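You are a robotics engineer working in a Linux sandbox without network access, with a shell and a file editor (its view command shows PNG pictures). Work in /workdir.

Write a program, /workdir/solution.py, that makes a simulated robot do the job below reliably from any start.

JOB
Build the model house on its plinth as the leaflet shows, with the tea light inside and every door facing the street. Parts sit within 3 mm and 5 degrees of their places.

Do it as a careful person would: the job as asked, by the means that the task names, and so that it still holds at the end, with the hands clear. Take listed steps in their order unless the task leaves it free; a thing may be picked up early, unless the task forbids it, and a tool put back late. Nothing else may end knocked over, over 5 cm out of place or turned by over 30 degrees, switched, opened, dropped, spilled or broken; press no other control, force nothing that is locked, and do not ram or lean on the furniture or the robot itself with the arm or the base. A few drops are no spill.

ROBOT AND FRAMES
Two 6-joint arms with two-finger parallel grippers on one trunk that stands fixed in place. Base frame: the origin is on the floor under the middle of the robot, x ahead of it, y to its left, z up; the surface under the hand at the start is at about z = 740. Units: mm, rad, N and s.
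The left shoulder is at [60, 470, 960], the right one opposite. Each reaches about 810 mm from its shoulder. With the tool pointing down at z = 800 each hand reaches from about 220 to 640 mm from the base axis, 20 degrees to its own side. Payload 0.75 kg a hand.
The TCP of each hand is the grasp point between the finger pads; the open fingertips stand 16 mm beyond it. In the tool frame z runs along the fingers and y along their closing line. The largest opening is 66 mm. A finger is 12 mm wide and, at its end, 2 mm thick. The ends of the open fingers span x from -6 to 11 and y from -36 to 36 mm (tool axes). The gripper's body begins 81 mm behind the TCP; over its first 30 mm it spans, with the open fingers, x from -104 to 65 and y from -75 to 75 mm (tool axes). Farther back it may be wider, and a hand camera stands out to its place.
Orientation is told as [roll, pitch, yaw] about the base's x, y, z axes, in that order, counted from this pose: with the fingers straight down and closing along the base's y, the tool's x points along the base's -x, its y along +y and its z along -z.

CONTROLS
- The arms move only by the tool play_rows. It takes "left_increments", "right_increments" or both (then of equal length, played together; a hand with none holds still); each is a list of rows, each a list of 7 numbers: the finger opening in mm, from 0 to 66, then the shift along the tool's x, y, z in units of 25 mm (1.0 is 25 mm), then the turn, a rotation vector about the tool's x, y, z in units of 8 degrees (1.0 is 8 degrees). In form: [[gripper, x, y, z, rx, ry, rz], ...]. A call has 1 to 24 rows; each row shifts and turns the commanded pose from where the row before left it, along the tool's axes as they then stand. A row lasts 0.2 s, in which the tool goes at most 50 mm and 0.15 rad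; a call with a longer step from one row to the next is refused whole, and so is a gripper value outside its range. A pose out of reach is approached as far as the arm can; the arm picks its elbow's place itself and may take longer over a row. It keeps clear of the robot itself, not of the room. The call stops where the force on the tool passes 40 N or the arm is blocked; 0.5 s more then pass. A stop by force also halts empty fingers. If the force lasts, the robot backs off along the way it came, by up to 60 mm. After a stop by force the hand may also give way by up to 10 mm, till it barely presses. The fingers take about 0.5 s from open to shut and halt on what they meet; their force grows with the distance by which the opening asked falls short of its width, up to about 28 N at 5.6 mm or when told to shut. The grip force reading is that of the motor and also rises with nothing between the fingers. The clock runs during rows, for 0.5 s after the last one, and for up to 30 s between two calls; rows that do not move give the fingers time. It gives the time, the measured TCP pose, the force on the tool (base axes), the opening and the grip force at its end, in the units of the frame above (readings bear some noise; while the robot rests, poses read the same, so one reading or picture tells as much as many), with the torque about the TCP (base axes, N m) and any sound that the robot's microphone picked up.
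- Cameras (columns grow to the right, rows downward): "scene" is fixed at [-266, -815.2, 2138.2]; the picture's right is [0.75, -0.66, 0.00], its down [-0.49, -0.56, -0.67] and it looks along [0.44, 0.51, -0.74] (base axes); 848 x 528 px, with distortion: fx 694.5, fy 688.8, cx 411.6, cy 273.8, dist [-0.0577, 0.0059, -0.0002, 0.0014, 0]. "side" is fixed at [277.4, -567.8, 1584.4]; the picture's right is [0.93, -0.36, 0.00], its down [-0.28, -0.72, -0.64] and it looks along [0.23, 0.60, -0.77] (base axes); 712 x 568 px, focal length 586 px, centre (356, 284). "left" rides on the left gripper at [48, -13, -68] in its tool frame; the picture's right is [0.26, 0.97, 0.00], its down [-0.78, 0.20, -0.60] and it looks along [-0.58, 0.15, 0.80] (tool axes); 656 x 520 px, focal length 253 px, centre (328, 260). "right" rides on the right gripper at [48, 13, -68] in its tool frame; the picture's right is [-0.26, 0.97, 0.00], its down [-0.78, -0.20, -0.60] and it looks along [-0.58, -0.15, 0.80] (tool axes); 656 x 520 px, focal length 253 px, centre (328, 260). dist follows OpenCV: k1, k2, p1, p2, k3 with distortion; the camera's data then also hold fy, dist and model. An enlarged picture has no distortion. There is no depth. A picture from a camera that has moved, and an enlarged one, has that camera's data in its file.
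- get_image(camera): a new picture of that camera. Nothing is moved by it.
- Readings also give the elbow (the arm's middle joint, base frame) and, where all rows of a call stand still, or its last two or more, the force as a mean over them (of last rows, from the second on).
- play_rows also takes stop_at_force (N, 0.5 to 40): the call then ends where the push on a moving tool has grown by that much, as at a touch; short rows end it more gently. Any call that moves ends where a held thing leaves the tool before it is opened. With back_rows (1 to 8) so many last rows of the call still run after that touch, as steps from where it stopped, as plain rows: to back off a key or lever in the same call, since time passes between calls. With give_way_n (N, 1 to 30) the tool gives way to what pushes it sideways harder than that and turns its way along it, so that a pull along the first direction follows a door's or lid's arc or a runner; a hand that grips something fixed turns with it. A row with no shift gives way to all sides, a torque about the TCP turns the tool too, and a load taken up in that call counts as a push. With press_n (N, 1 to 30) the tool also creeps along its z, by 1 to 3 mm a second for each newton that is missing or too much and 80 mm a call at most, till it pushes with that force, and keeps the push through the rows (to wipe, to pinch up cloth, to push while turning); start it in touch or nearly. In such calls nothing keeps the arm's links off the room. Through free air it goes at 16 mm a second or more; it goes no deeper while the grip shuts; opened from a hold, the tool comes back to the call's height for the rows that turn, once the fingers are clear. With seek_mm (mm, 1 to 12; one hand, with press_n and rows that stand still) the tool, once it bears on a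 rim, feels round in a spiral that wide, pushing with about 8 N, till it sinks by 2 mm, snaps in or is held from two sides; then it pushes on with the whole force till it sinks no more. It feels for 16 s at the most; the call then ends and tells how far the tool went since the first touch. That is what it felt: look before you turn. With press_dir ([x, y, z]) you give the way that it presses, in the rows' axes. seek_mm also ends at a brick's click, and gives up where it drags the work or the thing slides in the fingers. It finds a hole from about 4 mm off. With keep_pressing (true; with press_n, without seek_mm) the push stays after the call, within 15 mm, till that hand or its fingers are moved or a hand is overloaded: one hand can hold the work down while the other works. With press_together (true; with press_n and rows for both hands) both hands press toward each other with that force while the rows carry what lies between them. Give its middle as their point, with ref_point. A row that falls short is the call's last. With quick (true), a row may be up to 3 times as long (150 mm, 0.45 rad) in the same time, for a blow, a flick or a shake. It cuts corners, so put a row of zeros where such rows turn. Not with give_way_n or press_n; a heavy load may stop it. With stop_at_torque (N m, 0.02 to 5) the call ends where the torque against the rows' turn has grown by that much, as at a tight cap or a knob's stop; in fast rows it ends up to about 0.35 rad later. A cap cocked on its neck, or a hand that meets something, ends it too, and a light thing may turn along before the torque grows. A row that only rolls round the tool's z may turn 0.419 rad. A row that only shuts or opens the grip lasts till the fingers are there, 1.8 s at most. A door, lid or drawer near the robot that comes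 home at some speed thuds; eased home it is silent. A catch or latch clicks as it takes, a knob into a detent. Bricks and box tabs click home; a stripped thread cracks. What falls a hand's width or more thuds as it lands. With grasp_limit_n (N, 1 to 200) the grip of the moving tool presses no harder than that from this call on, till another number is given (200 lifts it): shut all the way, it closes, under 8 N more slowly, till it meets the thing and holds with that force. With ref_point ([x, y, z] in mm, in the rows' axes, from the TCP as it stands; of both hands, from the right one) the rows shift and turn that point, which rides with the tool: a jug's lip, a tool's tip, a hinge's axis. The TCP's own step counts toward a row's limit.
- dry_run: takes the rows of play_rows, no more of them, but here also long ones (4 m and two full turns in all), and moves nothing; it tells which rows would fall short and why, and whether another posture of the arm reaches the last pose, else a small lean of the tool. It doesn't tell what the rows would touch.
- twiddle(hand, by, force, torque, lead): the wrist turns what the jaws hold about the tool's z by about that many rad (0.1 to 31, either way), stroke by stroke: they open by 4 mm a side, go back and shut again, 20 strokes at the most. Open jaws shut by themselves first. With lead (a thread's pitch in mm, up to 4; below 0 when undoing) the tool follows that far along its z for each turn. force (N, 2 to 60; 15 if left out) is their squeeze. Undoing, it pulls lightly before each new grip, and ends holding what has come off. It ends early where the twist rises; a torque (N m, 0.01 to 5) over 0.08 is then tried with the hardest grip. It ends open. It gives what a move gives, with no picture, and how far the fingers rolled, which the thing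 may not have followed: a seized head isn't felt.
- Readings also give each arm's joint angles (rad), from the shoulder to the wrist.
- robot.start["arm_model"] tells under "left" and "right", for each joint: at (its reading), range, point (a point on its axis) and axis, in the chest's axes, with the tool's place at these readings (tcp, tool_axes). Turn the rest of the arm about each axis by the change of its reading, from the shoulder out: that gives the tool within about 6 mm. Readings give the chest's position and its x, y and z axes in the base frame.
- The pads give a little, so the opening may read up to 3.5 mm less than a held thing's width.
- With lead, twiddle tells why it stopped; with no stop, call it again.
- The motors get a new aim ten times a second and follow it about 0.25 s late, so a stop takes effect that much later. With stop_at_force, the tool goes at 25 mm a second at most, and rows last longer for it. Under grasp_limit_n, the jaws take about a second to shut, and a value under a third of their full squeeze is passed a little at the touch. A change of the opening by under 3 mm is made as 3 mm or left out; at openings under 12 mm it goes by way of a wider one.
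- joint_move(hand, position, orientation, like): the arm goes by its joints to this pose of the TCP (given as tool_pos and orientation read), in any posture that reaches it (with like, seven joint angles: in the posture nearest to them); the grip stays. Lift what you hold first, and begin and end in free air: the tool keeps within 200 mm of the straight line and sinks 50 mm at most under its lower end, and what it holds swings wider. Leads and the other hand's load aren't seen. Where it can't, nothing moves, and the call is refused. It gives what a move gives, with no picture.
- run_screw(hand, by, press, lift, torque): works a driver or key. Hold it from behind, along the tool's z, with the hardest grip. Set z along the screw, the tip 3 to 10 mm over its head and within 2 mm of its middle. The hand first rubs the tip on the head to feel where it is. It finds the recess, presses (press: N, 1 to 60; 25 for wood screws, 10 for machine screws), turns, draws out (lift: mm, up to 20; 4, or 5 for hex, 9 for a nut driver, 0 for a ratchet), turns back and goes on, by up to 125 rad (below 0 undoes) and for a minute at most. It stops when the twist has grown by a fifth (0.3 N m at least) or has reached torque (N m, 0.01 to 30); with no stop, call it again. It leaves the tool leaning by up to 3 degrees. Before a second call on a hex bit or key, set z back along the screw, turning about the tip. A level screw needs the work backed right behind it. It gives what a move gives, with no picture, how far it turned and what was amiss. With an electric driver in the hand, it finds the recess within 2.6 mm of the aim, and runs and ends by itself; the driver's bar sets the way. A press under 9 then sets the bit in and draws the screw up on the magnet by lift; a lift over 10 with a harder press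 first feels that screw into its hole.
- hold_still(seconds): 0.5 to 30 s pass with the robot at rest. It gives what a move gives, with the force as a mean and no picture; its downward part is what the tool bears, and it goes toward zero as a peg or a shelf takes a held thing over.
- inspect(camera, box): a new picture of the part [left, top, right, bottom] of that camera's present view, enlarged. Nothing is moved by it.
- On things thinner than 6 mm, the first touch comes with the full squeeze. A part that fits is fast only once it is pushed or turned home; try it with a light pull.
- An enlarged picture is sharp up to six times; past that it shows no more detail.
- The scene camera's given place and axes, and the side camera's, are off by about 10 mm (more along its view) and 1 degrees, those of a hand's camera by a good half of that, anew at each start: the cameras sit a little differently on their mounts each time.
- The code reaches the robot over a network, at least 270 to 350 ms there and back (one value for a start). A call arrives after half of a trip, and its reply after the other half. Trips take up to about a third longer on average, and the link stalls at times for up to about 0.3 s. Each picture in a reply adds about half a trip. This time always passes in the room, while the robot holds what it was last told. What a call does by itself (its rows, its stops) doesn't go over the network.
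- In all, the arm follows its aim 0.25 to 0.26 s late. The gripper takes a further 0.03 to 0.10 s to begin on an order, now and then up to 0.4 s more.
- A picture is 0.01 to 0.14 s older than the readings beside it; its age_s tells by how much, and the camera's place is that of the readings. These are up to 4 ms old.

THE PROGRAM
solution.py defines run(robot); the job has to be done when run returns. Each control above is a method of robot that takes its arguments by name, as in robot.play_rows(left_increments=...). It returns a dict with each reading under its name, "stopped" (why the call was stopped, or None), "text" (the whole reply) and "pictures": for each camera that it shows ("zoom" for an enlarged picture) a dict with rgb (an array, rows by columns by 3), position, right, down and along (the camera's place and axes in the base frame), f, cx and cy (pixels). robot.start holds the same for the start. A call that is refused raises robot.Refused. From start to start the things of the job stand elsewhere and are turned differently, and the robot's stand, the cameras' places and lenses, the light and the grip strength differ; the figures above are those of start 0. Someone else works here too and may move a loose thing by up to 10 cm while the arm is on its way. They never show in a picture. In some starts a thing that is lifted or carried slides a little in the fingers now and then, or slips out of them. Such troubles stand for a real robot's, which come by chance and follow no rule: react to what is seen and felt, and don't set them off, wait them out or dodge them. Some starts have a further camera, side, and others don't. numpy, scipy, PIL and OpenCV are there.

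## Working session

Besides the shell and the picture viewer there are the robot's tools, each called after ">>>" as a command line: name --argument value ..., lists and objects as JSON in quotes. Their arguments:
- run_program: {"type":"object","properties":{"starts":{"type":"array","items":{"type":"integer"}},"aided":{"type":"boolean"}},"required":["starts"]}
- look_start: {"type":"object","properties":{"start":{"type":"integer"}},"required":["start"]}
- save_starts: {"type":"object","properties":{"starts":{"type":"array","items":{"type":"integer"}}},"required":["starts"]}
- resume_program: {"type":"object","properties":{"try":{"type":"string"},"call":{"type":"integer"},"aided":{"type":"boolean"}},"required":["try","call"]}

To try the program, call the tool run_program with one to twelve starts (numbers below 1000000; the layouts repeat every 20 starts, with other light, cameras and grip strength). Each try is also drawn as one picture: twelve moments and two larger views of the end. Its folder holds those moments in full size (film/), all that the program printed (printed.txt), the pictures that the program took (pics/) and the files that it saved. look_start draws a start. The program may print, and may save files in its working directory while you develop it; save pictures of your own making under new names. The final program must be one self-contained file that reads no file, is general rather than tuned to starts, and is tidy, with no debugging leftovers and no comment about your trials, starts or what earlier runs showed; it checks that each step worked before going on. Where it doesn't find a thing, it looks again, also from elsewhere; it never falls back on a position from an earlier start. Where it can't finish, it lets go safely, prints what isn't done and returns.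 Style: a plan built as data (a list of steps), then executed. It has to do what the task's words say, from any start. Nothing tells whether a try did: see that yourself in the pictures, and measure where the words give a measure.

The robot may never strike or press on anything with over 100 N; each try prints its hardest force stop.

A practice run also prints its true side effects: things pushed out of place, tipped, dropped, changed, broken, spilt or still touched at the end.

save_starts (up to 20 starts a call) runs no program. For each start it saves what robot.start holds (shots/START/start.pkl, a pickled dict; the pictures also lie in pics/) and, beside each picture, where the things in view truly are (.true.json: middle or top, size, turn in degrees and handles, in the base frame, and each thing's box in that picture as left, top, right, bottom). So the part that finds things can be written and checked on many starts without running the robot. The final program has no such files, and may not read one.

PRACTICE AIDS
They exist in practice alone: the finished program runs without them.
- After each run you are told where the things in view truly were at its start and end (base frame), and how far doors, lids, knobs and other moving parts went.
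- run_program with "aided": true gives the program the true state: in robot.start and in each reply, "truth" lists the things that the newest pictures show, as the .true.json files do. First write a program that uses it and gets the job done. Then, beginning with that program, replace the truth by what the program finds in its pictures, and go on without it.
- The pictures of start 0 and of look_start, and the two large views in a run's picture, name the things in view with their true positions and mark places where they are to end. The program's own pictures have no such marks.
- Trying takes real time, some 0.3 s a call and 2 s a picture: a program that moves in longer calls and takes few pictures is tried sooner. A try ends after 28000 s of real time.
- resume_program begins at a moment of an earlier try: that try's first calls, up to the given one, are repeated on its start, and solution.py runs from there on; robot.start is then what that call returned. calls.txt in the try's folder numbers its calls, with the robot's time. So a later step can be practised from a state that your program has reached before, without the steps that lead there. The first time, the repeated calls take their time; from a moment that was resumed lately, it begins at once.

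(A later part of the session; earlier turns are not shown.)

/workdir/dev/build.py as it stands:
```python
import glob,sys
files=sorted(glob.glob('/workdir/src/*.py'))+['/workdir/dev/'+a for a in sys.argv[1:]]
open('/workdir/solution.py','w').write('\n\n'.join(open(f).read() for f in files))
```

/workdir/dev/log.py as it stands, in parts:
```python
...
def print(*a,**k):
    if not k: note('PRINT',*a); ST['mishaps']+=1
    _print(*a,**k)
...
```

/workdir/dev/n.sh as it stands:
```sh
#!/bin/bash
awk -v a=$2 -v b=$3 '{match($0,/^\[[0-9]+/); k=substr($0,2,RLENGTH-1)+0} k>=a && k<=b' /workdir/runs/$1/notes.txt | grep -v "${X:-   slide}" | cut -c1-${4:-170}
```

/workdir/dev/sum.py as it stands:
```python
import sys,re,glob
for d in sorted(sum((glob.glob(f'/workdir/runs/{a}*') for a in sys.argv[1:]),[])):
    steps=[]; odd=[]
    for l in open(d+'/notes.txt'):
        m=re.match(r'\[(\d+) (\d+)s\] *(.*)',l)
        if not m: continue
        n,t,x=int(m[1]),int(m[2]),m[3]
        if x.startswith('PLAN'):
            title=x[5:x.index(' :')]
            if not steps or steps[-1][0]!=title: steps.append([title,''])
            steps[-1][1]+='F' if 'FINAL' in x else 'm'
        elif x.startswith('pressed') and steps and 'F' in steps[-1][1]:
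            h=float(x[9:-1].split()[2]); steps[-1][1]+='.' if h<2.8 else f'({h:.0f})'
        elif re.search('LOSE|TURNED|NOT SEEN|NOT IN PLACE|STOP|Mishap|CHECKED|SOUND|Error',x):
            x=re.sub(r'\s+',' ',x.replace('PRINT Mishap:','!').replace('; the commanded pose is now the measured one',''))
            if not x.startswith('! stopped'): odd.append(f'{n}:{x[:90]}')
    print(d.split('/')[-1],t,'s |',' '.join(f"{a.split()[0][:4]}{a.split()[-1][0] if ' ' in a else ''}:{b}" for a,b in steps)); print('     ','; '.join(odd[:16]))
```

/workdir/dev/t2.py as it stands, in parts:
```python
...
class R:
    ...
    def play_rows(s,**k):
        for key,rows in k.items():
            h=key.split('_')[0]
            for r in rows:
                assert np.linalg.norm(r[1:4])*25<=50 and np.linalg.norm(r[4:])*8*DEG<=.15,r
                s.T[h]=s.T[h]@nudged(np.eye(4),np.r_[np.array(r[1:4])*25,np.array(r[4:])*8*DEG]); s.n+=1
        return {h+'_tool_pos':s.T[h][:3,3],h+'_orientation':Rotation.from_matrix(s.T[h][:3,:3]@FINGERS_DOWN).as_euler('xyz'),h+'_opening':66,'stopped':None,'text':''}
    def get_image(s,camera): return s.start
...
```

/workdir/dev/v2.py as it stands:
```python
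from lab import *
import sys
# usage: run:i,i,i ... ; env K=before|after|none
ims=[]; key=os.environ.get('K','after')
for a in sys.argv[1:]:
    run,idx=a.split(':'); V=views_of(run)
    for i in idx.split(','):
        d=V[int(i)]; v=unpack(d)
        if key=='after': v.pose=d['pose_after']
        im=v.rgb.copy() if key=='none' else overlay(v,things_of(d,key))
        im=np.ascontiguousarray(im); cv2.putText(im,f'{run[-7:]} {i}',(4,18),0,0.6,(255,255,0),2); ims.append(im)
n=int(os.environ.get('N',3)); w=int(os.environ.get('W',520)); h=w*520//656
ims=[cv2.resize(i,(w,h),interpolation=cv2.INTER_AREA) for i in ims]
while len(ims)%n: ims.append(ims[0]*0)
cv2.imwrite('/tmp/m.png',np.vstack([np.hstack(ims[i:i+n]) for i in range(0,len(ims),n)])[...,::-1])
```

>>> run_program --starts '[3,5,6,15,16,17,18,19]' --aided true

```text
start 3: the program ran to its end; ended at 1808 s after 710 calls; force stops 0; side effects: none; picture: runs/015_start3/film.png
truly, at the start (base frame, mm): tea light middle [496.0, 73.0, 762.0], turned 115.0 degrees; shop storey middle [595.0, 131.0, 771.0], turned -88.0 degrees; teal storey middle [627.0, 224.0, 771.0], turned -111.0 degrees; pink storey middle [463.0, 302.0, 771.0], turned 109.0 degrees; flower trough middle [500.0, 180.0, 763.0], turned -168.0 degrees; flower trough middle [479.0, 230.0, 763.0], turned -25.0 degrees; balcony floor middle [567.0, -173.0, 760.0], turned -71.0 degrees; balcony floor middle [601.0, -262.0, 760.0], turned -90.0 degrees; roof terrace middle [513.0, -350.0, 758.0], turned -90.0 degrees; stair hut middle [458.0, -195.0, 770.0], turned 94.0 degrees; water tank middle [474.0, -268.0, 769.0], turned -157.0 degrees; street lamp middle [623.0, -347.0, 811.0], turned -90.0 degrees; storey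 board middle [547.0, 217.0, 744.0], turned -88.0 degrees; street plinth middle [548.0, -22.0, 757.0], turned -90.0 degrees
truly, at the end (base frame, mm): tea light middle [571.0, -23.0, 784.0], turned 169.0 degrees; shop storey middle [570.0, -22.0, 789.0], turned -90.0 degrees; teal storey middle [571.0, -21.0, 840.0], turned -90.0 degrees; pink storey middle [571.0, -21.0, 891.0], turned -90.0 degrees; flower trough middle [519.0, -21.0, 832.0], turned 91.0 degrees; flower trough middle [520.0, -22.0, 883.0], turned -90.0 degrees; balcony floor middle [559.0, -21.0, 868.0], turned -90.0 degrees; balcony floor middle [559.0, -21.0, 817.0], turned -90.0 degrees; roof terrace middle [571.0, -21.0, 917.0], turned 90.0 degrees; stair hut middle [591.0, -21.0, 940.0], turned -90.0 degrees; water tank middle [551.0, -21.0, 940.0], turned -90.0 degrees; street lamp middle [498.0, -70.0, 813.0], turned -88.0 degrees; storey board middle [547.0, 217.0, 744.0], turned -88.0 degrees; balcony board middle [558.0, -262.0, 752.0], turned -90.0 degrees; checked napkin middle [573.0, -484.0, 764.0], its own corners [[555.0, -579.0, 751.0], [614.0, -478.0, 740.0], [524.0, -388.0, 740.0], [471.0, -527.0, 741.0]], 24% lying open; orange t-shirt middle [559.0, 506.0, 772.0], its own corners (two of the hem, then the upper outer ends) [[563.0, 427.0, 741.0], [555.0, 499.0, 741.0], [657.0, 555.0, 741.0], [482.0, 451.0, 741.0]], the middle of its top edge [581.0, 590.0, 745.0], 20% lying open
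The house is built.

start 5: the program ran to its end; ended at 2021 s after 809 calls; force stops 0; side effects: none; picture: runs/015_start5/film.png
truly, at the start (base frame, mm): tea light middle [696.0, 106.0, 755.0], turned -93.0 degrees; shop storey middle [567.0, 115.0, 771.0], turned 156.0 degrees; teal storey middle [603.0, 218.0, 771.0], turned -90.0 degrees; pink storey middle [631.0, 336.0, 771.0], turned -135.0 degrees; flower trough middle [520.0, 309.0, 763.0], turned -118.0 degrees; flower trough middle [463.0, 285.0, 763.0], turned -112.0 degrees; balcony floor middle [634.0, -164.0, 760.0], turned 180.0 degrees; balcony floor middle [601.0, -262.0, 760.0], turned -90.0 degrees; roof terrace middle [513.0, -350.0, 758.0], turned -90.0 degrees; stair hut middle [442.0, -179.0, 767.0], turned -115.0 degrees; water tank middle [555.0, -174.0, 769.0], turned -72.0 degrees; street lamp middle [623.0, -347.0, 811.0], turned -90.0 degrees; street plinth middle [548.0, -22.0, 757.0], turned -90.0 degrees; balcony board middle [558.0, -262.0, 752.0], turned -90.0 degrees; storey board middle [558.0, 218.0, 744.0], turned -90.0 degrees
truly, at the end (base frame, mm): tea light middle [570.0, -23.0, 784.0], turned -156.0 degrees; shop storey middle [570.0, -22.0, 789.0], turned -90.0 degrees; teal storey middle [571.0, -21.0, 840.0], turned -90.0 degrees; pink storey middle [570.0, -22.0, 891.0], turned -90.0 degrees; flower trough middle [519.0, -22.0, 883.0], turned 90.0 degrees; flower trough middle [519.0, -21.0, 832.0], turned 91.0 degrees; balcony floor middle [559.0, -22.0, 868.0], turned -90.0 degrees; balcony floor middle [559.0, -22.0, 817.0], turned -90.0 degrees; roof terrace middle [570.0, -22.0, 917.0], turned -90.0 degrees; stair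 hut middle [590.0, -22.0, 940.0], turned -90.0 degrees; water tank middle [550.0, -22.0, 940.0], turned -91.0 degrees; street lamp middle [498.0, -70.0, 813.0], turned 0.0 degrees; storey board middle [558.0, 218.0, 744.0], turned -90.0 degrees; orange t-shirt middle [559.0, 506.0, 772.0], its own corners (two of the hem, then the upper outer ends) [[563.0, 427.0, 741.0], [555.0, 499.0, 741.0], [657.0, 555.0, 741.0], [482.0, 451.0, 741.0]], the middle of its top edge [581.0, 590.0, 745.0], 20% lying open; balcony board middle [558.0, -262.0, 752.0], turned -90.0 degrees; checked napkin middle [573.0, -484.0, 764.0], its own corners [[550.0, -581.0, 758.0], [614.0, -477.0, 740.0], [524.0, -388.0, 740.0], [471.0, -526.0, 741.0]], 24% lying open
Mishap: stopped in row 7 (right hand): the held thing left the tool; the commanded pose is now the measured one.
The house is built.

start 6: the program ran to its end; ended at 1753 s after 668 calls; force stops 0; side effects: none; picture: runs/015_start6/film.png
truly, at the start (base frame, mm): tea light middle [441.0, 286.0, 762.0], turned 80.0 degrees; shop storey middle [650.0, 109.0, 770.0], turned -8.0 degrees; teal storey middle [603.0, 218.0, 771.0], turned -90.0 degrees; pink storey middle [609.0, 347.0, 771.0], turned 162.0 degrees; flower trough middle [519.0, 231.0, 763.0], turned 158.0 degrees; flower trough middle [527.0, 334.0, 763.0], turned -134.0 degrees; balcony floor middle [589.0, -185.0, 760.0], turned -81.0 degrees; balcony floor middle [601.0, -262.0, 760.0], turned -90.0 degrees; roof terrace middle [513.0, -350.0, 758.0], turned -90.0 degrees; stair hut middle [473.0, -115.0, 766.0], turned -174.0 degrees; water tank middle [488.0, -262.0, 769.0], turned -90.0 degrees; street lamp middle [623.0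, -347.0, 811.0], turned -90.0 degrees; storey board middle [558.0, 218.0, 744.0], turned -90.0 degrees; street plinth middle [548.0, -22.0, 757.0], turned -90.0 degrees
truly, at the end (base frame, mm): tea light middle [570.0, -22.0, 784.0], turned -129.0 degrees; shop storey middle [570.0, -22.0, 789.0], turned -90.0 degrees; teal storey middle [569.0, -22.0, 840.0], turned -89.0 degrees; pink storey middle [570.0, -21.0, 891.0], turned -89.0 degrees; flower trough middle [518.0, -22.0, 883.0], turned 91.0 degrees; flower trough middle [518.0, -23.0, 832.0], turned 91.0 degrees; balcony floor middle [557.0, -22.0, 868.0], turned -89.0 degrees; balcony floor middle [558.0, -22.0, 817.0], turned -89.0 degrees; roof terrace middle [570.0, -21.0, 917.0], turned 91.0 degrees; stair hut middle [590.0, -21.0, 940.0], turned -89.0 degrees; water tank middle [550.0, -22.0, 940.0], turned -90.0 degrees; street lamp middle [498.0, -70.0, 813.0], turned 2.0 degrees; storey board middle [558.0, 218.0, 744.0], turned -90.0 degrees; orange t-shirt middle [559.0, 506.0, 772.0], its own corners (two of the hem, then the upper outer ends) [[563.0, 427.0, 741.0], [555.0, 499.0, 741.0], [657.0, 555.0, 741.0], [482.0, 451.0, 741.0]], the middle of its top edge [581.0, 590.0, 745.0], 20% lying open; balcony board middle [558.0, -262.0, 752.0], turned -90.0 degrees; checked napkin middle [573.0, -484.0, 764.0], its own corners [[555.0, -578.0, 751.0], [615.0, -478.0, 740.0], [524.0, -388.0, 740.0], [470.0, -526.0, 741.0]], 24% lying open
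The house is built.

start 15: the program ran to its end; ended at 1554 s after 595 calls; force stops 0; side effects: none; picture: runs/015_start15/film.png
truly, at the start (base frame, mm): tea light middle [502.0, 77.0, 763.0], turned 2.0 degrees; shop storey middle [629.0, 101.0, 771.0], turned -121.0 degrees; teal storey middle [626.0, 198.0, 771.0], turned 85.0 degrees; pink storey middle [605.0, 345.0, 771.0], turned -177.0 degrees; flower trough middle [516.0, 215.0, 763.0], turned -53.0 degrees; flower trough middle [495.0, 280.0, 763.0], turned -60.0 degrees; balcony floor middle [602.0, -163.0, 759.0], turned -87.0 degrees; balcony floor middle [607.0, -253.0, 759.0], turned -87.0 degrees; roof terrace middle [541.0, -335.0, 757.0], turned -83.0 degrees; stair hut middle [467.0, -145.0, 769.0], turned 63.0 degrees; water tank middle [494.0, -259.0, 769.0], turned -87.0 degrees; street lamp middle [633.0, -337.0, 810.0], turned -87.0 degrees; storey board middle [558.0, 218.0, 744.0], turned -90.0 degrees; street plinth middle [548.0, -22.0, 757.0], turned -90.0 degrees; orange t-shirt middle [559.0, 506.0, 772.0], its own corners (two of the hem, then the upper outer ends) [[563.0, 427.0, 741.0], [555.0, 499.0, 741.0], [657.0, 555.0, 741.0], [482.0, 451.0, 741.0]], the middle of its top edge [581.0, 590.0, 745.0], 20% lying open
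truly, at the end (base frame, mm): tea light middle [570.0, -22.0, 784.0], turned 54.0 degrees; shop storey middle [570.0, -22.0, 789.0], turned -90.0 degrees; teal storey middle [571.0, -21.0, 840.0], turned -90.0 degrees; pink storey middle [570.0, -21.0, 891.0], turned -90.0 degrees; flower trough middle [519.0, -21.0, 832.0], turned -89.0 degrees; flower trough middle [519.0, -22.0, 883.0], turned -90.0 degrees; balcony floor middle [558.0, -21.0, 817.0], turned -90.0 degrees; balcony floor middle [558.0, -21.0, 868.0], turned -90.0 degrees; roof terrace middle [570.0, -22.0, 917.0], turned 90.0 degrees; stair hut middle [590.0, -21.0, 940.0], turned -90.0 degrees; water tank middle [550.0, -22.0, 940.0], turned -90.0 degrees; street lamp middle [498.0, -70.0, 812.0], turned -90.0 degrees; balcony board middle [564.0, -255.0, 752.0], turned -87.0 degrees; orange t-shirt middle [559.0, 506.0, 772.0], its own corners (two of the hem, then the upper outer ends) [[563.0, 427.0, 741.0], [555.0, 499.0, 741.0], [657.0, 555.0, 741.0], [482.0, 451.0, 741.0]], the middle of its top edge [581.0, 590.0, 745.0], 20% lying open; storey board middle [558.0, 218.0, 744.0], turned -90.0 degrees; checked napkin middle [572.0, -486.0, 765.0], its own corners [[546.0, -581.0, 759.0], [614.0, -477.0, 740.0], [523.0, -389.0, 740.0], [469.0, -525.0, 742.0]], 24% lying open
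The house is built.

start 16: the program ran to its end; ended at 1742 s after 676 calls; force stops 0; side effects: none; picture: runs/015_start16/film.png
truly, at the start (base frame, mm): tea light middle [442.0, 115.0, 763.0], turned 45.0 degrees; shop storey middle [442.0, 213.0, 770.0], turned 67.0 degrees; teal storey middle [642.0, 206.0, 771.0], turned 85.0 degrees; pink storey middle [612.0, 356.0, 770.0], turned -88.0 degrees; flower trough middle [541.0, 235.0, 763.0], turned 153.0 degrees; flower trough middle [482.0, 343.0, 763.0], turned 112.0 degrees; balcony floor middle [603.0, -150.0, 759.0], turned -84.0 degrees; balcony floor middle [602.0, -221.0, 759.0], turned -87.0 degrees; roof terrace middle [533.0, -336.0, 757.0], turned -84.0 degrees; stair hut middle [446.0, -188.0, 767.0], turned 149.0 degrees; water tank middle [499.0, -251.0, 769.0], turned -84.0 degrees; street lamp middle [642.0, -322.0, 810.0], turned -84.0 degrees; storey board middle [558.0, 218.0, 744.0], turned -90.0 degrees; street plinth middle [548.0, -22.0, 757.0], turned -90.0 degrees; balcony board middle [569.0, -244.0, 752.0], turned -84.0 degrees; orange t-shirt middle [559.0, 506.0, 772.0], its own corners (two of the hem, then the upper outer ends) [[563.0, 427.0, 741.0], [555.0, 499.0, 741.0], [657.0, 555.0, 741.0], [482.0, 451.0, 741.0]], the middle of its top edge [581.0, 590.0, 745.0], 20% lying open
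truly, at the end (base frame, mm): tea light middle [570.0, -23.0, 784.0], turned -174.0 degrees; shop storey middle [570.0, -22.0, 789.0], turned -90.0 degrees; teal storey middle [570.0, -21.0, 840.0], turned -91.0 degrees; pink storey middle [570.0, -22.0, 891.0], turned -90.0 degrees; flower trough middle [519.0, -21.0, 883.0], turned 90.0 degrees; flower trough middle [519.0, -21.0, 832.0], turned 89.0 degrees; balcony floor middle [558.0, -22.0, 817.0], turned -91.0 degrees; balcony floor middle [558.0, -21.0, 868.0], turned -90.0 degrees; roof terrace middle [569.0, -22.0, 917.0], turned 90.0 degrees; stair hut middle [590.0, -21.0, 940.0], turned -90.0 degrees; water tank middle [549.0, -22.0, 940.0], turned -90.0 degrees; street lamp middle [498.0, -70.0, 813.0], turned 0.0 degrees; balcony board middle [569.0, -244.0, 752.0], turned -84.0 degrees; checked napkin middle [572.0, -486.0, 765.0], its own corners [[547.0, -581.0, 759.0], [614.0, -477.0, 740.0], [524.0, -388.0, 740.0], [469.0, -525.0, 742.0]], 24% lying open; orange t-shirt middle [559.0, 506.0, 772.0], its own corners (two of the hem, then the upper outer ends) [[563.0, 427.0, 741.0], [555.0, 499.0, 741.0], [657.0, 555.0, 741.0], [482.0, 451.0, 741.0]], the middle of its top edge [581.0, 590.0, 745.0], 20% lying open; storey board middle [558.0, 218.0, 744.0], turned -90.0 degrees
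The house is built.

start 17: the program ran to its end; ended at 1701 s after 647 calls; force stops 0; side effects: none; picture: runs/015_start17/film.png
truly, at the start (base frame, mm): tea light middle [486.0, 77.0, 762.0], turned 76.0 degrees; shop storey middle [658.0, 85.0, 768.0], turned 104.0 degrees; teal storey middle [475.0, 356.0, 770.0], turned -157.0 degrees; pink storey middle [592.0, 356.0, 770.0], turned -30.0 degrees; flower trough middle [569.0, 228.0, 763.0], turned -55.0 degrees; flower trough middle [559.0, 160.0, 763.0], turned -177.0 degrees; balcony floor middle [601.0, -172.0, 760.0], turned -90.0 degrees; balcony floor middle [601.0, -262.0, 760.0], turned -90.0 degrees; roof terrace middle [513.0, -350.0, 758.0], turned -90.0 degrees; stair hut middle [485.0, -193.0, 770.0], turned 47.0 degrees; water tank middle [488.0, -262.0, 769.0], turned -90.0 degrees; street lamp middle [623.0, -347.0, 811.0], turned -90.0 degrees; street plinth middle [548.0, -22.0, 757.0], turned -90.0 degrees; balcony board middle [558.0, -262.0, 752.0], turned -90.0 degrees; storey board middle [558.0, 218.0, 744.0], turned -90.0 degrees
truly, at the end (base frame, mm): tea light middle [570.0, -21.0, 784.0], turned 132.0 degrees; shop storey middle [570.0, -22.0, 789.0], turned -90.0 degrees; teal storey middle [570.0, -21.0, 840.0], turned -90.0 degrees; pink storey middle [570.0, -21.0, 891.0], turned -90.0 degrees; flower trough middle [518.0, -22.0, 832.0], turned 90.0 degrees; flower trough middle [519.0, -20.0, 883.0], turned -90.0 degrees; balcony floor middle [558.0, -21.0, 817.0], turned -90.0 degrees; balcony floor middle [558.0, -21.0, 868.0], turned -90.0 degrees; roof terrace middle [570.0, -22.0, 917.0], turned -90.0 degrees; stair hut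 middle [591.0, -22.0, 940.0], turned -90.0 degrees; water tank middle [550.0, -22.0, 940.0], turned -90.0 degrees; street lamp middle [498.0, -70.0, 813.0], turned 0.0 degrees; balcony board middle [558.0, -262.0, 752.0], turned -90.0 degrees; storey board middle [558.0, 218.0, 744.0], turned -90.0 degrees; orange t-shirt middle [559.0, 506.0, 772.0], its own corners (two of the hem, then the upper outer ends) [[563.0, 427.0, 741.0], [555.0, 499.0, 741.0], [657.0, 555.0, 741.0], [482.0, 451.0, 741.0]], the middle of its top edge [581.0, 590.0, 745.0], 20% lying open; checked napkin middle [573.0, -484.0, 764.0], its own corners [[554.0, -579.0, 753.0], [616.0, -478.0, 740.0], [524.0, -388.0, 740.0], [470.0, -526.0, 741.0]], 24% lying open
Mishap: stopped in row 6 (right hand): the held thing left the tool; the commanded pose is now the measured one.
The house is built.

start 18: the program ran to its end; ended at 3003 s after 946 calls; force stops 0; side effects: none; picture: runs/015_start18/film.png
truly, at the start (base frame, mm): tea light middle [442.0, 164.0, 763.0], turned -94.0 degrees; shop storey middle [538.0, 114.0, 771.0], turned -71.0 degrees; teal storey middle [667.0, 201.0, 771.0], turned 59.0 degrees; pink storey middle [635.0, 356.0, 770.0], turned -172.0 degrees; flower trough middle [636.0, 89.0, 763.0], turned 127.0 degrees; flower trough middle [558.0, 318.0, 763.0], turned -174.0 degrees; balcony floor middle [583.0, -163.0, 760.0], turned -63.0 degrees; balcony floor middle [658.0, -262.0, 760.0], turned 95.0 degrees; roof terrace middle [489.0, -288.0, 758.0], turned 176.0 degrees; stair hut middle [457.0, -118.0, 766.0], turned 174.0 degrees; water tank middle [469.0, -193.0, 769.0], turned -153.0 degrees; street lamp middle [623.0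, -347.0, 811.0], turned -90.0 degrees; street plinth middle [548.0, -22.0, 757.0], turned -90.0 degrees; storey board middle [558.0, 218.0, 744.0], turned -90.0 degrees
truly, at the end (base frame, mm): tea light middle [570.0, -22.0, 784.0], turned 50.0 degrees; shop storey middle [570.0, -22.0, 789.0], turned -90.0 degrees; teal storey middle [570.0, -22.0, 840.0], turned -91.0 degrees; pink storey middle [635.0, 356.0, 770.0], turned -172.0 degrees; flower trough middle [636.0, 89.0, 763.0], turned 127.0 degrees; flower trough middle [519.0, -21.0, 832.0], turned 90.0 degrees; balcony floor middle [553.0, -178.0, 775.0], turned -90.0 degrees; balcony floor middle [558.0, -22.0, 817.0], turned -91.0 degrees; roof terrace middle [489.0, -288.0, 758.0], turned 176.0 degrees; stair hut middle [457.0, -118.0, 766.0], turned 174.0 degrees; water tank middle [469.0, -193.0, 769.0], turned -153.0 degrees; street lamp middle [623.0, -347.0, 811.0], turned -90.0 degrees; balcony board middle [558.0, -262.0, 752.0], turned -90.0 degrees; checked napkin middle [573.0, -483.0, 764.0], its own corners [[550.0, -582.0, 757.0], [613.0, -477.0, 740.0], [524.0, -388.0, 740.0], [471.0, -527.0, 741.0]], 24% lying open; street plinth middle [548.0, -22.0, 757.0], turned -90.0 degrees
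Mishap: the fingers do not close on the floor as they should.
Mishap: the floor is not found.
Mishap: the floor is not found.
Mishap: the floor is not found.
Mishap: the floor is not found.
Mishap: the floor is not found.
Mishap: the floor is not found.
Mishap: the floor is not found.
Mishap: the floor is not found.
Mishap: the floor is not found.
Mishap: the floor is not found.
Mishap: the floor is not found.
Mishap: the floor is not found.
CRASH RuntimeError('cutoff')

start 19: the program ran to its end; ended at 1625 s after 626 calls; force stops 0; side effects: none; picture: runs/015_start19/film.png
truly, at the start (base frame, mm): tea light middle [525.0, 112.0, 766.0], turned 167.0 degrees; shop storey middle [648.0, 144.0, 771.0], turned -101.0 degrees; teal storey middle [530.0, 202.0, 771.0], turned -83.0 degrees; pink storey middle [597.0, 337.0, 771.0], turned 165.0 degrees; flower trough middle [471.0, 112.0, 763.0], turned -78.0 degrees; flower trough middle [441.0, 232.0, 761.0], turned 164.0 degrees; balcony floor middle [611.0, -153.0, 759.0], turned -91.0 degrees; balcony floor middle [609.0, -243.0, 759.0], turned -91.0 degrees; roof terrace middle [519.0, -328.0, 757.0], turned -91.0 degrees; stair hut middle [442.0, -143.0, 766.0], turned 36.0 degrees; water tank middle [496.0, -240.0, 769.0], turned -91.0 degrees; street lamp middle [629.0, -328.0, 810.0], turned -91.0 degrees; balcony board middle [566.0, -242.0, 752.0], turned -91.0 degrees; street plinth middle [548.0, -22.0, 757.0], turned -90.0 degrees; storey board middle [558.0, 218.0, 744.0], turned -90.0 degrees; checked napkin middle [572.0, -486.0, 765.0], its own corners [[546.0, -581.0, 759.0], [614.0, -477.0, 740.0], [524.0, -388.0, 740.0], [469.0, -525.0, 742.0]], 24% lying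 open
truly, at the end (base frame, mm): tea light middle [570.0, -22.0, 784.0], turned 122.0 degrees; shop storey middle [570.0, -22.0, 789.0], turned -90.0 degrees; teal storey middle [571.0, -21.0, 840.0], turned -90.0 degrees; pink storey middle [572.0, -21.0, 891.0], turned -90.0 degrees; flower trough middle [520.0, -22.0, 883.0], turned -90.0 degrees; flower trough middle [520.0, -21.0, 832.0], turned 90.0 degrees; balcony floor middle [559.0, -22.0, 817.0], turned -90.0 degrees; balcony floor middle [559.0, -21.0, 868.0], turned -90.0 degrees; roof terrace middle [571.0, -21.0, 917.0], turned -90.0 degrees; stair hut middle [591.0, -20.0, 940.0], turned -90.0 degrees; water tank middle [551.0, -21.0, 940.0], turned -90.0 degrees; street lamp middle [498.0, -70.0, 813.0], turned -90.0 degrees; storey board middle [558.0, 218.0, 744.0], turned -90.0 degrees; orange t-shirt middle [559.0, 506.0, 772.0], its own corners (two of the hem, then the upper outer ends) [[563.0, 427.0, 741.0], [555.0, 499.0, 741.0], [657.0, 555.0, 741.0], [482.0, 451.0, 741.0]], the middle of its top edge [581.0, 590.0, 745.0], 20% lying open; balcony board middle [566.0, -242.0, 752.0], turned -91.0 degrees; checked napkin middle [572.0, -486.0, 765.0], its own corners [[546.0, -581.0, 759.0], [614.0, -477.0, 740.0], [524.0, -388.0, 740.0], [469.0, -525.0, 742.0]], 24% lying open
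The house is built.
```

```bash
cd /workdir && cp -r src /tmp/src_run015 && python3 dev/sum.py 015 | sed -E 's/[0-9]+:TURNED [^;]*;//g' | cut -c1-420; n=$(grep "do not close" runs/015_start18/notes.txt | head -1 | sed -E 's/^\[([0-9]+).*/\1/'); X=zzz dev/n.sh 015_start18 $((n-25)) $((n+30)) 190
```

```text
015_start15 1554 s | teal:F. shop:mF. lowef:F. teals:mF. lowet:F. uppef:F. pinks:mF. uppet:F. roof:mF. staih:mF. watet:F. strel:F.
       594:CHECKED house, open: [] view151
015_start16 1742 s | teal:F(5)(5)(4)(5)(4)(5). shop:mF. lowef:F(6). teals:mF. lowet:F. uppef:mF. pinks:mF. uppet:F. roof:mF. staih:mF. watet:F. strel:F.
       675:CHECKED house, open: [] view163
015_start17 1701 s | teal:F. shop:mF. lowef:F. teals:mF. lowet:mF. uppef:F. pinks:F. uppet:F. roof:mmF. staih:mmF. watet:F. strel:F(14).
      415:STOP stopped in row 6 (right hand): the held thing left the tool {'right': ([0.293, 0.531,; 646:CHECKED house, open: [] view165
015_start18 3002 s | teal:F. shop:mF. lowef:mmF. teals:mF. lowet:mF.
      162:! the fingers do not close on the floor as they should.; 168:view48 floor NOT SEEN; 168:LOSE floor [ 583.6 -163.3 758.9] y27 t0 view48; 392:! the floor is not found.; 440:! the floor is not found.; 488:! the floor is not found.; 536:! the floor is not found.; 584:! the floor is not found.; 632:! the floor is not found.; 680:! the floor is not found.; 728:! the floor is not found.; 776:! the floor is not fou
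015_start19 1625 s | teal:F. shop:mF. lowef:F. teals:mF(7)(7)(8). lowet:F. uppef:F. pinks:mF. uppet:F. roof:mF. staih:mF. watet:F. strel:F.
      625:CHECKED house, open: [] view154
015_start3 1808 s | teal:F. shop:mF. lowef:F. teals:mF(7)(6)(8). lowet:mF. uppef:mF. pinks:mF. uppet:F. roof:mF. staih:mF. watet:F(9). strel:F(14)(13)(14).
      709:CHECKED house, open: [] view168
015_start5 2021 s | teal:mmmmmmF. shop:mF. lowef:F. teals:mF(8)(6)(8). lowet:mF. uppef:mmmF. pinks:mF. uppet:mF. roof:mF. staih:mF. watet:F. strel:F.
      391:STOP stopped in row 7 (right hand): the held thing left the tool {'right': ([0.387, 0.752,; 410:CHECKED house, open: ['upper floor'] view112; 796:CHECKED house, open: ['lower trough'] view203; 808:CHECKED house, open: [] view207
015_start6 1752 s | teal:F. shop:mF. lowef:mF. teals:mF. lowet:mF. uppef:mF. pinks:mF. uppet:mF. roof:mF. staih:mF. watet:F. strel:F.
         151:LOSE floor [ 589.6 -184.8 758.8] y9 t0 view45; 667:CHECKED house, open: [] view173
[138 429s]  view39 shop storey 0.74/0.84 moved [ 0.6  0.3 -0.6] [-0.3 -0.2  0.1]
[138 429s]  IN PLACE shop [ 0.   0.2 -0.4] [ 0.1 -0.1 -0.2]
[144 459s]  view41 floor 0.81/0.80 moved [ 1.1  0.1 -1.3] [-0.3 -1.  -0.4]
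[150 492s]  view43 floor 0.78/0.78 moved [ 1.2 -0.2 -1.2] [-0.5 -0.4  0. ]
[150 492s] PLAN lower floor : floor [ 583.8 -163.2  759.2] y27 t0 right w54 at [-6.  0. 10.] 20v 20v skew 0 cost 28 [ 330.1 -238.8  740. ]
[155 507s]  view46 floor 0.88/0.77 moved [-0.3  0.  -0.3] [0.3 0.2 0. ]
[157 513s]    slide [  5.2  -0.4 -17.1] miss [ 2.8 -1.9  1.7] [ 0.3 -0.4 -0.4] F [-11.2, -5.9, 3.8] lag [ 5.3 -4.   5.5 10.6  5.9  6.5]
[158 515s]    slide [-2.8  1.9 -4.7] miss [ 2.7 -1.2  1.4] [ 0.3 -0.4 -0. ] F [-1.4, -1.5, 5.4] lag [-6.7 -3.6 -3.5 15.2  3.7 -0.9]
[159 516s]    slide [-2.7  1.2 -1.4] miss [ 0.7 -1.5  0.5] [ 0.1  0.2 -0. ] F [5.9, 1.8, -0.7] lag [-8.  10.6 -9.2 18.5 11.  -4.1]
[160 518s]    slide [-0.7  1.5 -0.5] miss [ 0.5 -0.2  0.6] [ 0.1 -0.1  0.1] F [5.7, 1.3, 0.5] lag [-7.   9.  -7.2 18.6  7.  -5. ]
[161 519s]   fingers 0 -> 17.7
[162 521s]   fingers 65.0 -> 65.1
[162 521s] PRINT Mishap: the fingers do not close on the floor as they should.
[168 543s]  view48 floor NOT SEEN
[168 543s]  LOSE floor [ 583.6 -163.3  758.9] y27 t0 view48
[175 563s]   MISSING ['floor']
[175 563s] PLAN lower floor : floor [ 658.3 -261.7  759.2] y-175 t0 right w54 at [30.  0. 10.] 30v 30v skew 0 cost 32 [ 330.1 -238.8  740. ]
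[179 572s]  view54 floor 0.80/0.75 moved [ 0.3 -0.1 -0.1] [-0.  -0.4 -0. ]
[181 578s]    slide [  6.6   0.5 -17.5] miss [-0.1  3.   0.4] [-0.1 -0.2  0.4] F [-5.4, -1.9, 4.1] lag [  9.8  -0.5   2.2  30.    5.1 -15.1]
[182 580s]    slide [ 0.1 -3.  -3.4] miss [-0.6  2.6  0.7] [-0.2 -0.1  0.3] F [-1.9, -0.1, 3.0] lag [13.7 -2.  -3.3 23.1  7.2 -8.9]
[183 581s]    slide [ 0.6 -2.6 -0.7] miss [-0.2  0.4  0.4] [ 0.1 -0.  -0.1] F [6.0, 4.2, -2.9] lag [ 10.7  12.   -2.9  29.8   5.7 -11.3]
[184 583s]   fingers 0 -> 53.0
[186 585s]  view55 hand floor 0.72/0.77 slid [-1.  -0.2  0. ] [0.1 0.2 0.3]
[189 594s]  view56 hand floor 0.40/0.79 slid [0.2 0.  0. ] [-0.  -0.1 -0. ]
[190 596s]    slide [ 1.1  1.2 -9.8] miss [-1.   1.1 -0.2] [ 0.1  0.2 -0.3] F [0.8, -0.8, 3.9] lag [  4.7  -4.4   0.4  29.6   6.6 -13.4]
[191 598s]    slide [ 1.  -1.1 -3.8] miss [-1.1  0.5  0.3] [-0.1  0.6 -0.2] F [-5.7, -1.6, 3.8] lag [14.1 -4.3  3.8 17.7 13.1  3.2]
[192 599s]    slide [ 1.1 -0.5 -5. ] miss [-2.1  0.7 -0.4] [-0.   0.4  0.2] F [-5.2, -0.4, 6.4] lag [15.5 -2.7  0.2 17.5 14.4 -0.6]
[192 599s]   pressed [-2.1  0.7  0.9]
```

```bash
cd /workdir && N=3 K=before python3 dev/v2.py 015_start18:46,47,48,49,50,51
```

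```text
(no output)
```

View /tmp/m.png

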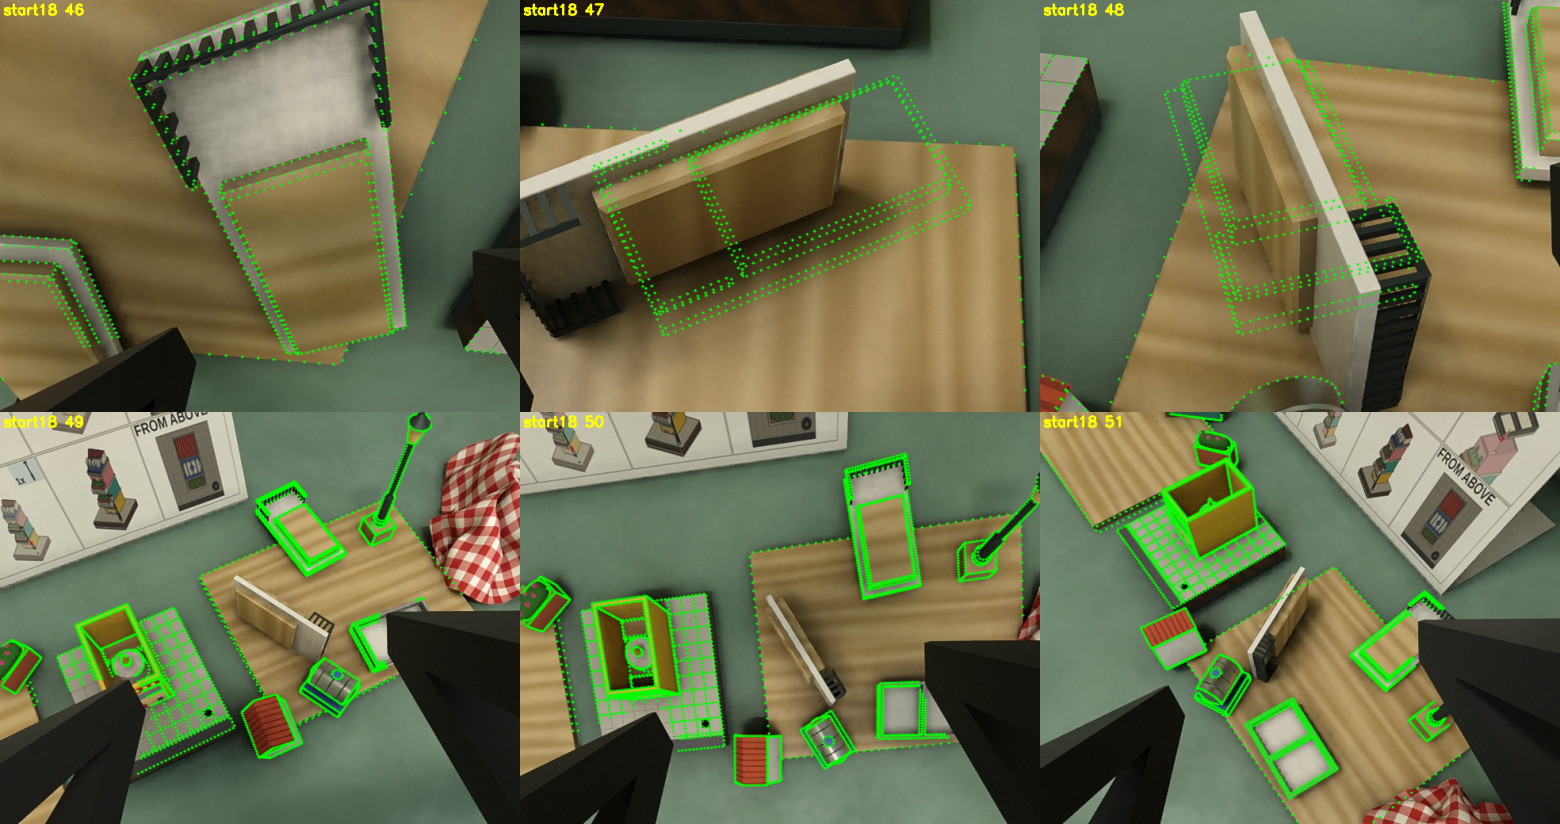

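```bash
cd /workdir && sed -n 155,165p runs/015_start18/calls.txt | cut -c1-120; cat > solution.py <<'EOF'
def run(robot):
    def show(tag):
        r = robot.get_image(camera="right")
        print(tag, r["right_opening"], r["right_tool_pos"], [(t["centre"], t["yaw"], t.get("tilt")) for t in r["truth"] if "floor" in t["name"] and t["centre"][1] > -220])
    show("before")
    for o in 60, 56, 52, 45, 0:
        robot.play_rows(right_increments=[[o, 0, 0, 0, 0, 0, 0]] * 2)
        show(o)
EOF
```

```text
155 508.9 s inspect
156 511.1 s play_rows
157 513.1 s play_rows
158 514.8 s play_rows
159 516.5 s play_rows
160 517.7 s play_rows
161 519.4 s play_rows
162 521.1 s play_rows
163 523.4 s play_rows
164 528.9 s play_rows
165 529.2 s inspect
```

>>> resume_program --try "015_start18" --call 160 --aided true

```text
start 18: the program crashed; ended at 519 s after 1 calls; force stops 0; side effects: house balcony1 is still touched; picture: runs/016_start18/film.png
truly, at the start (base frame, mm): tea light middle [442.0, 164.0, 763.0], turned -94.0 degrees; shop storey middle [538.0, 114.0, 771.0], turned -71.0 degrees; teal storey middle [667.0, 201.0, 771.0], turned 59.0 degrees; pink storey middle [635.0, 356.0, 770.0], turned -172.0 degrees; flower trough middle [636.0, 89.0, 763.0], turned 127.0 degrees; flower trough middle [558.0, 318.0, 763.0], turned -174.0 degrees; balcony floor middle [583.0, -163.0, 760.0], turned -63.0 degrees; balcony floor middle [658.0, -262.0, 760.0], turned 95.0 degrees; roof terrace middle [489.0, -288.0, 758.0], turned 176.0 degrees; stair hut middle [457.0, -118.0, 766.0], turned 174.0 degrees; water tank middle [469.0, -193.0, 769.0], turned -153.0 degrees; street lamp middle [623.0, -347.0, 811.0], turned -90.0 degrees;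 street plinth middle [548.0, -22.0, 757.0], turned -90.0 degrees; storey board middle [558.0, 218.0, 744.0], turned -90.0 degrees
truly, at the end (base frame, mm): tea light middle [570.0, -22.0, 784.0], turned 50.0 degrees; shop storey middle [570.0, -22.0, 789.0], turned -90.0 degrees; teal storey middle [667.0, 201.0, 771.0], turned 59.0 degrees; pink storey middle [635.0, 356.0, 770.0], turned -172.0 degrees; flower trough middle [636.0, 89.0, 763.0], turned 127.0 degrees; flower trough middle [558.0, 318.0, 763.0], turned -174.0 degrees; balcony floor middle [564.0, -190.0, 769.0], turned -59.0 degrees; balcony floor middle [658.0, -262.0, 760.0], turned 95.0 degrees; roof terrace middle [489.0, -288.0, 758.0], turned 176.0 degrees; stair hut middle [457.0, -118.0, 766.0], turned 174.0 degrees; water tank middle [469.0, -193.0, 769.0], turned -153.0 degrees; street lamp middle [623.0, -347.0, 811.0], turned -90.0 degrees; balcony board middle [558.0, -262.0, 752.0], turned -90.0 degrees; street plinth middle [548.0, -22.0, 757.0], turned -90.0 degrees; model house leaflet middle [846.0, -28.0, 873.0], turned -92.0 degrees; checked napkin middle [573.0, -483.0, 764.0], its own corners [[550.0, -582.0, 757.0], [613.0, -477.0, 740.0], [524.0, -388.0, 740.0], [471.0, -527.0, 741.0]], 24% lying open
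Traceback (most recent call last):
  File "solution.py", line 5, in run
    show("before")
    ~~~~^^^^^^^^^^
  File "solution.py", line 4, in show
    print(tag, r["right_opening"], r["right_tool_pos"], [(t["centre"], t["yaw"], t.get("tilt")) for t in r["truth"] if "floor" in t["name"] and t["centre"][1] > -220])
               ~^^^^^^^^^^^^^^^^^
KeyError: 'right_opening'
```

```bash
cd /workdir && python3 dev/build.py log.py && ls runs/016_start18/pics | tail -3 && python3 -c "
import cv2,glob
f=sorted(glob.glob('runs/016_start18/pics/*right.png'))[-1]; cv2.imwrite('/tmp/m.png',cv2.imread(f))"
```

```text
198_right.json
198_right.png
```

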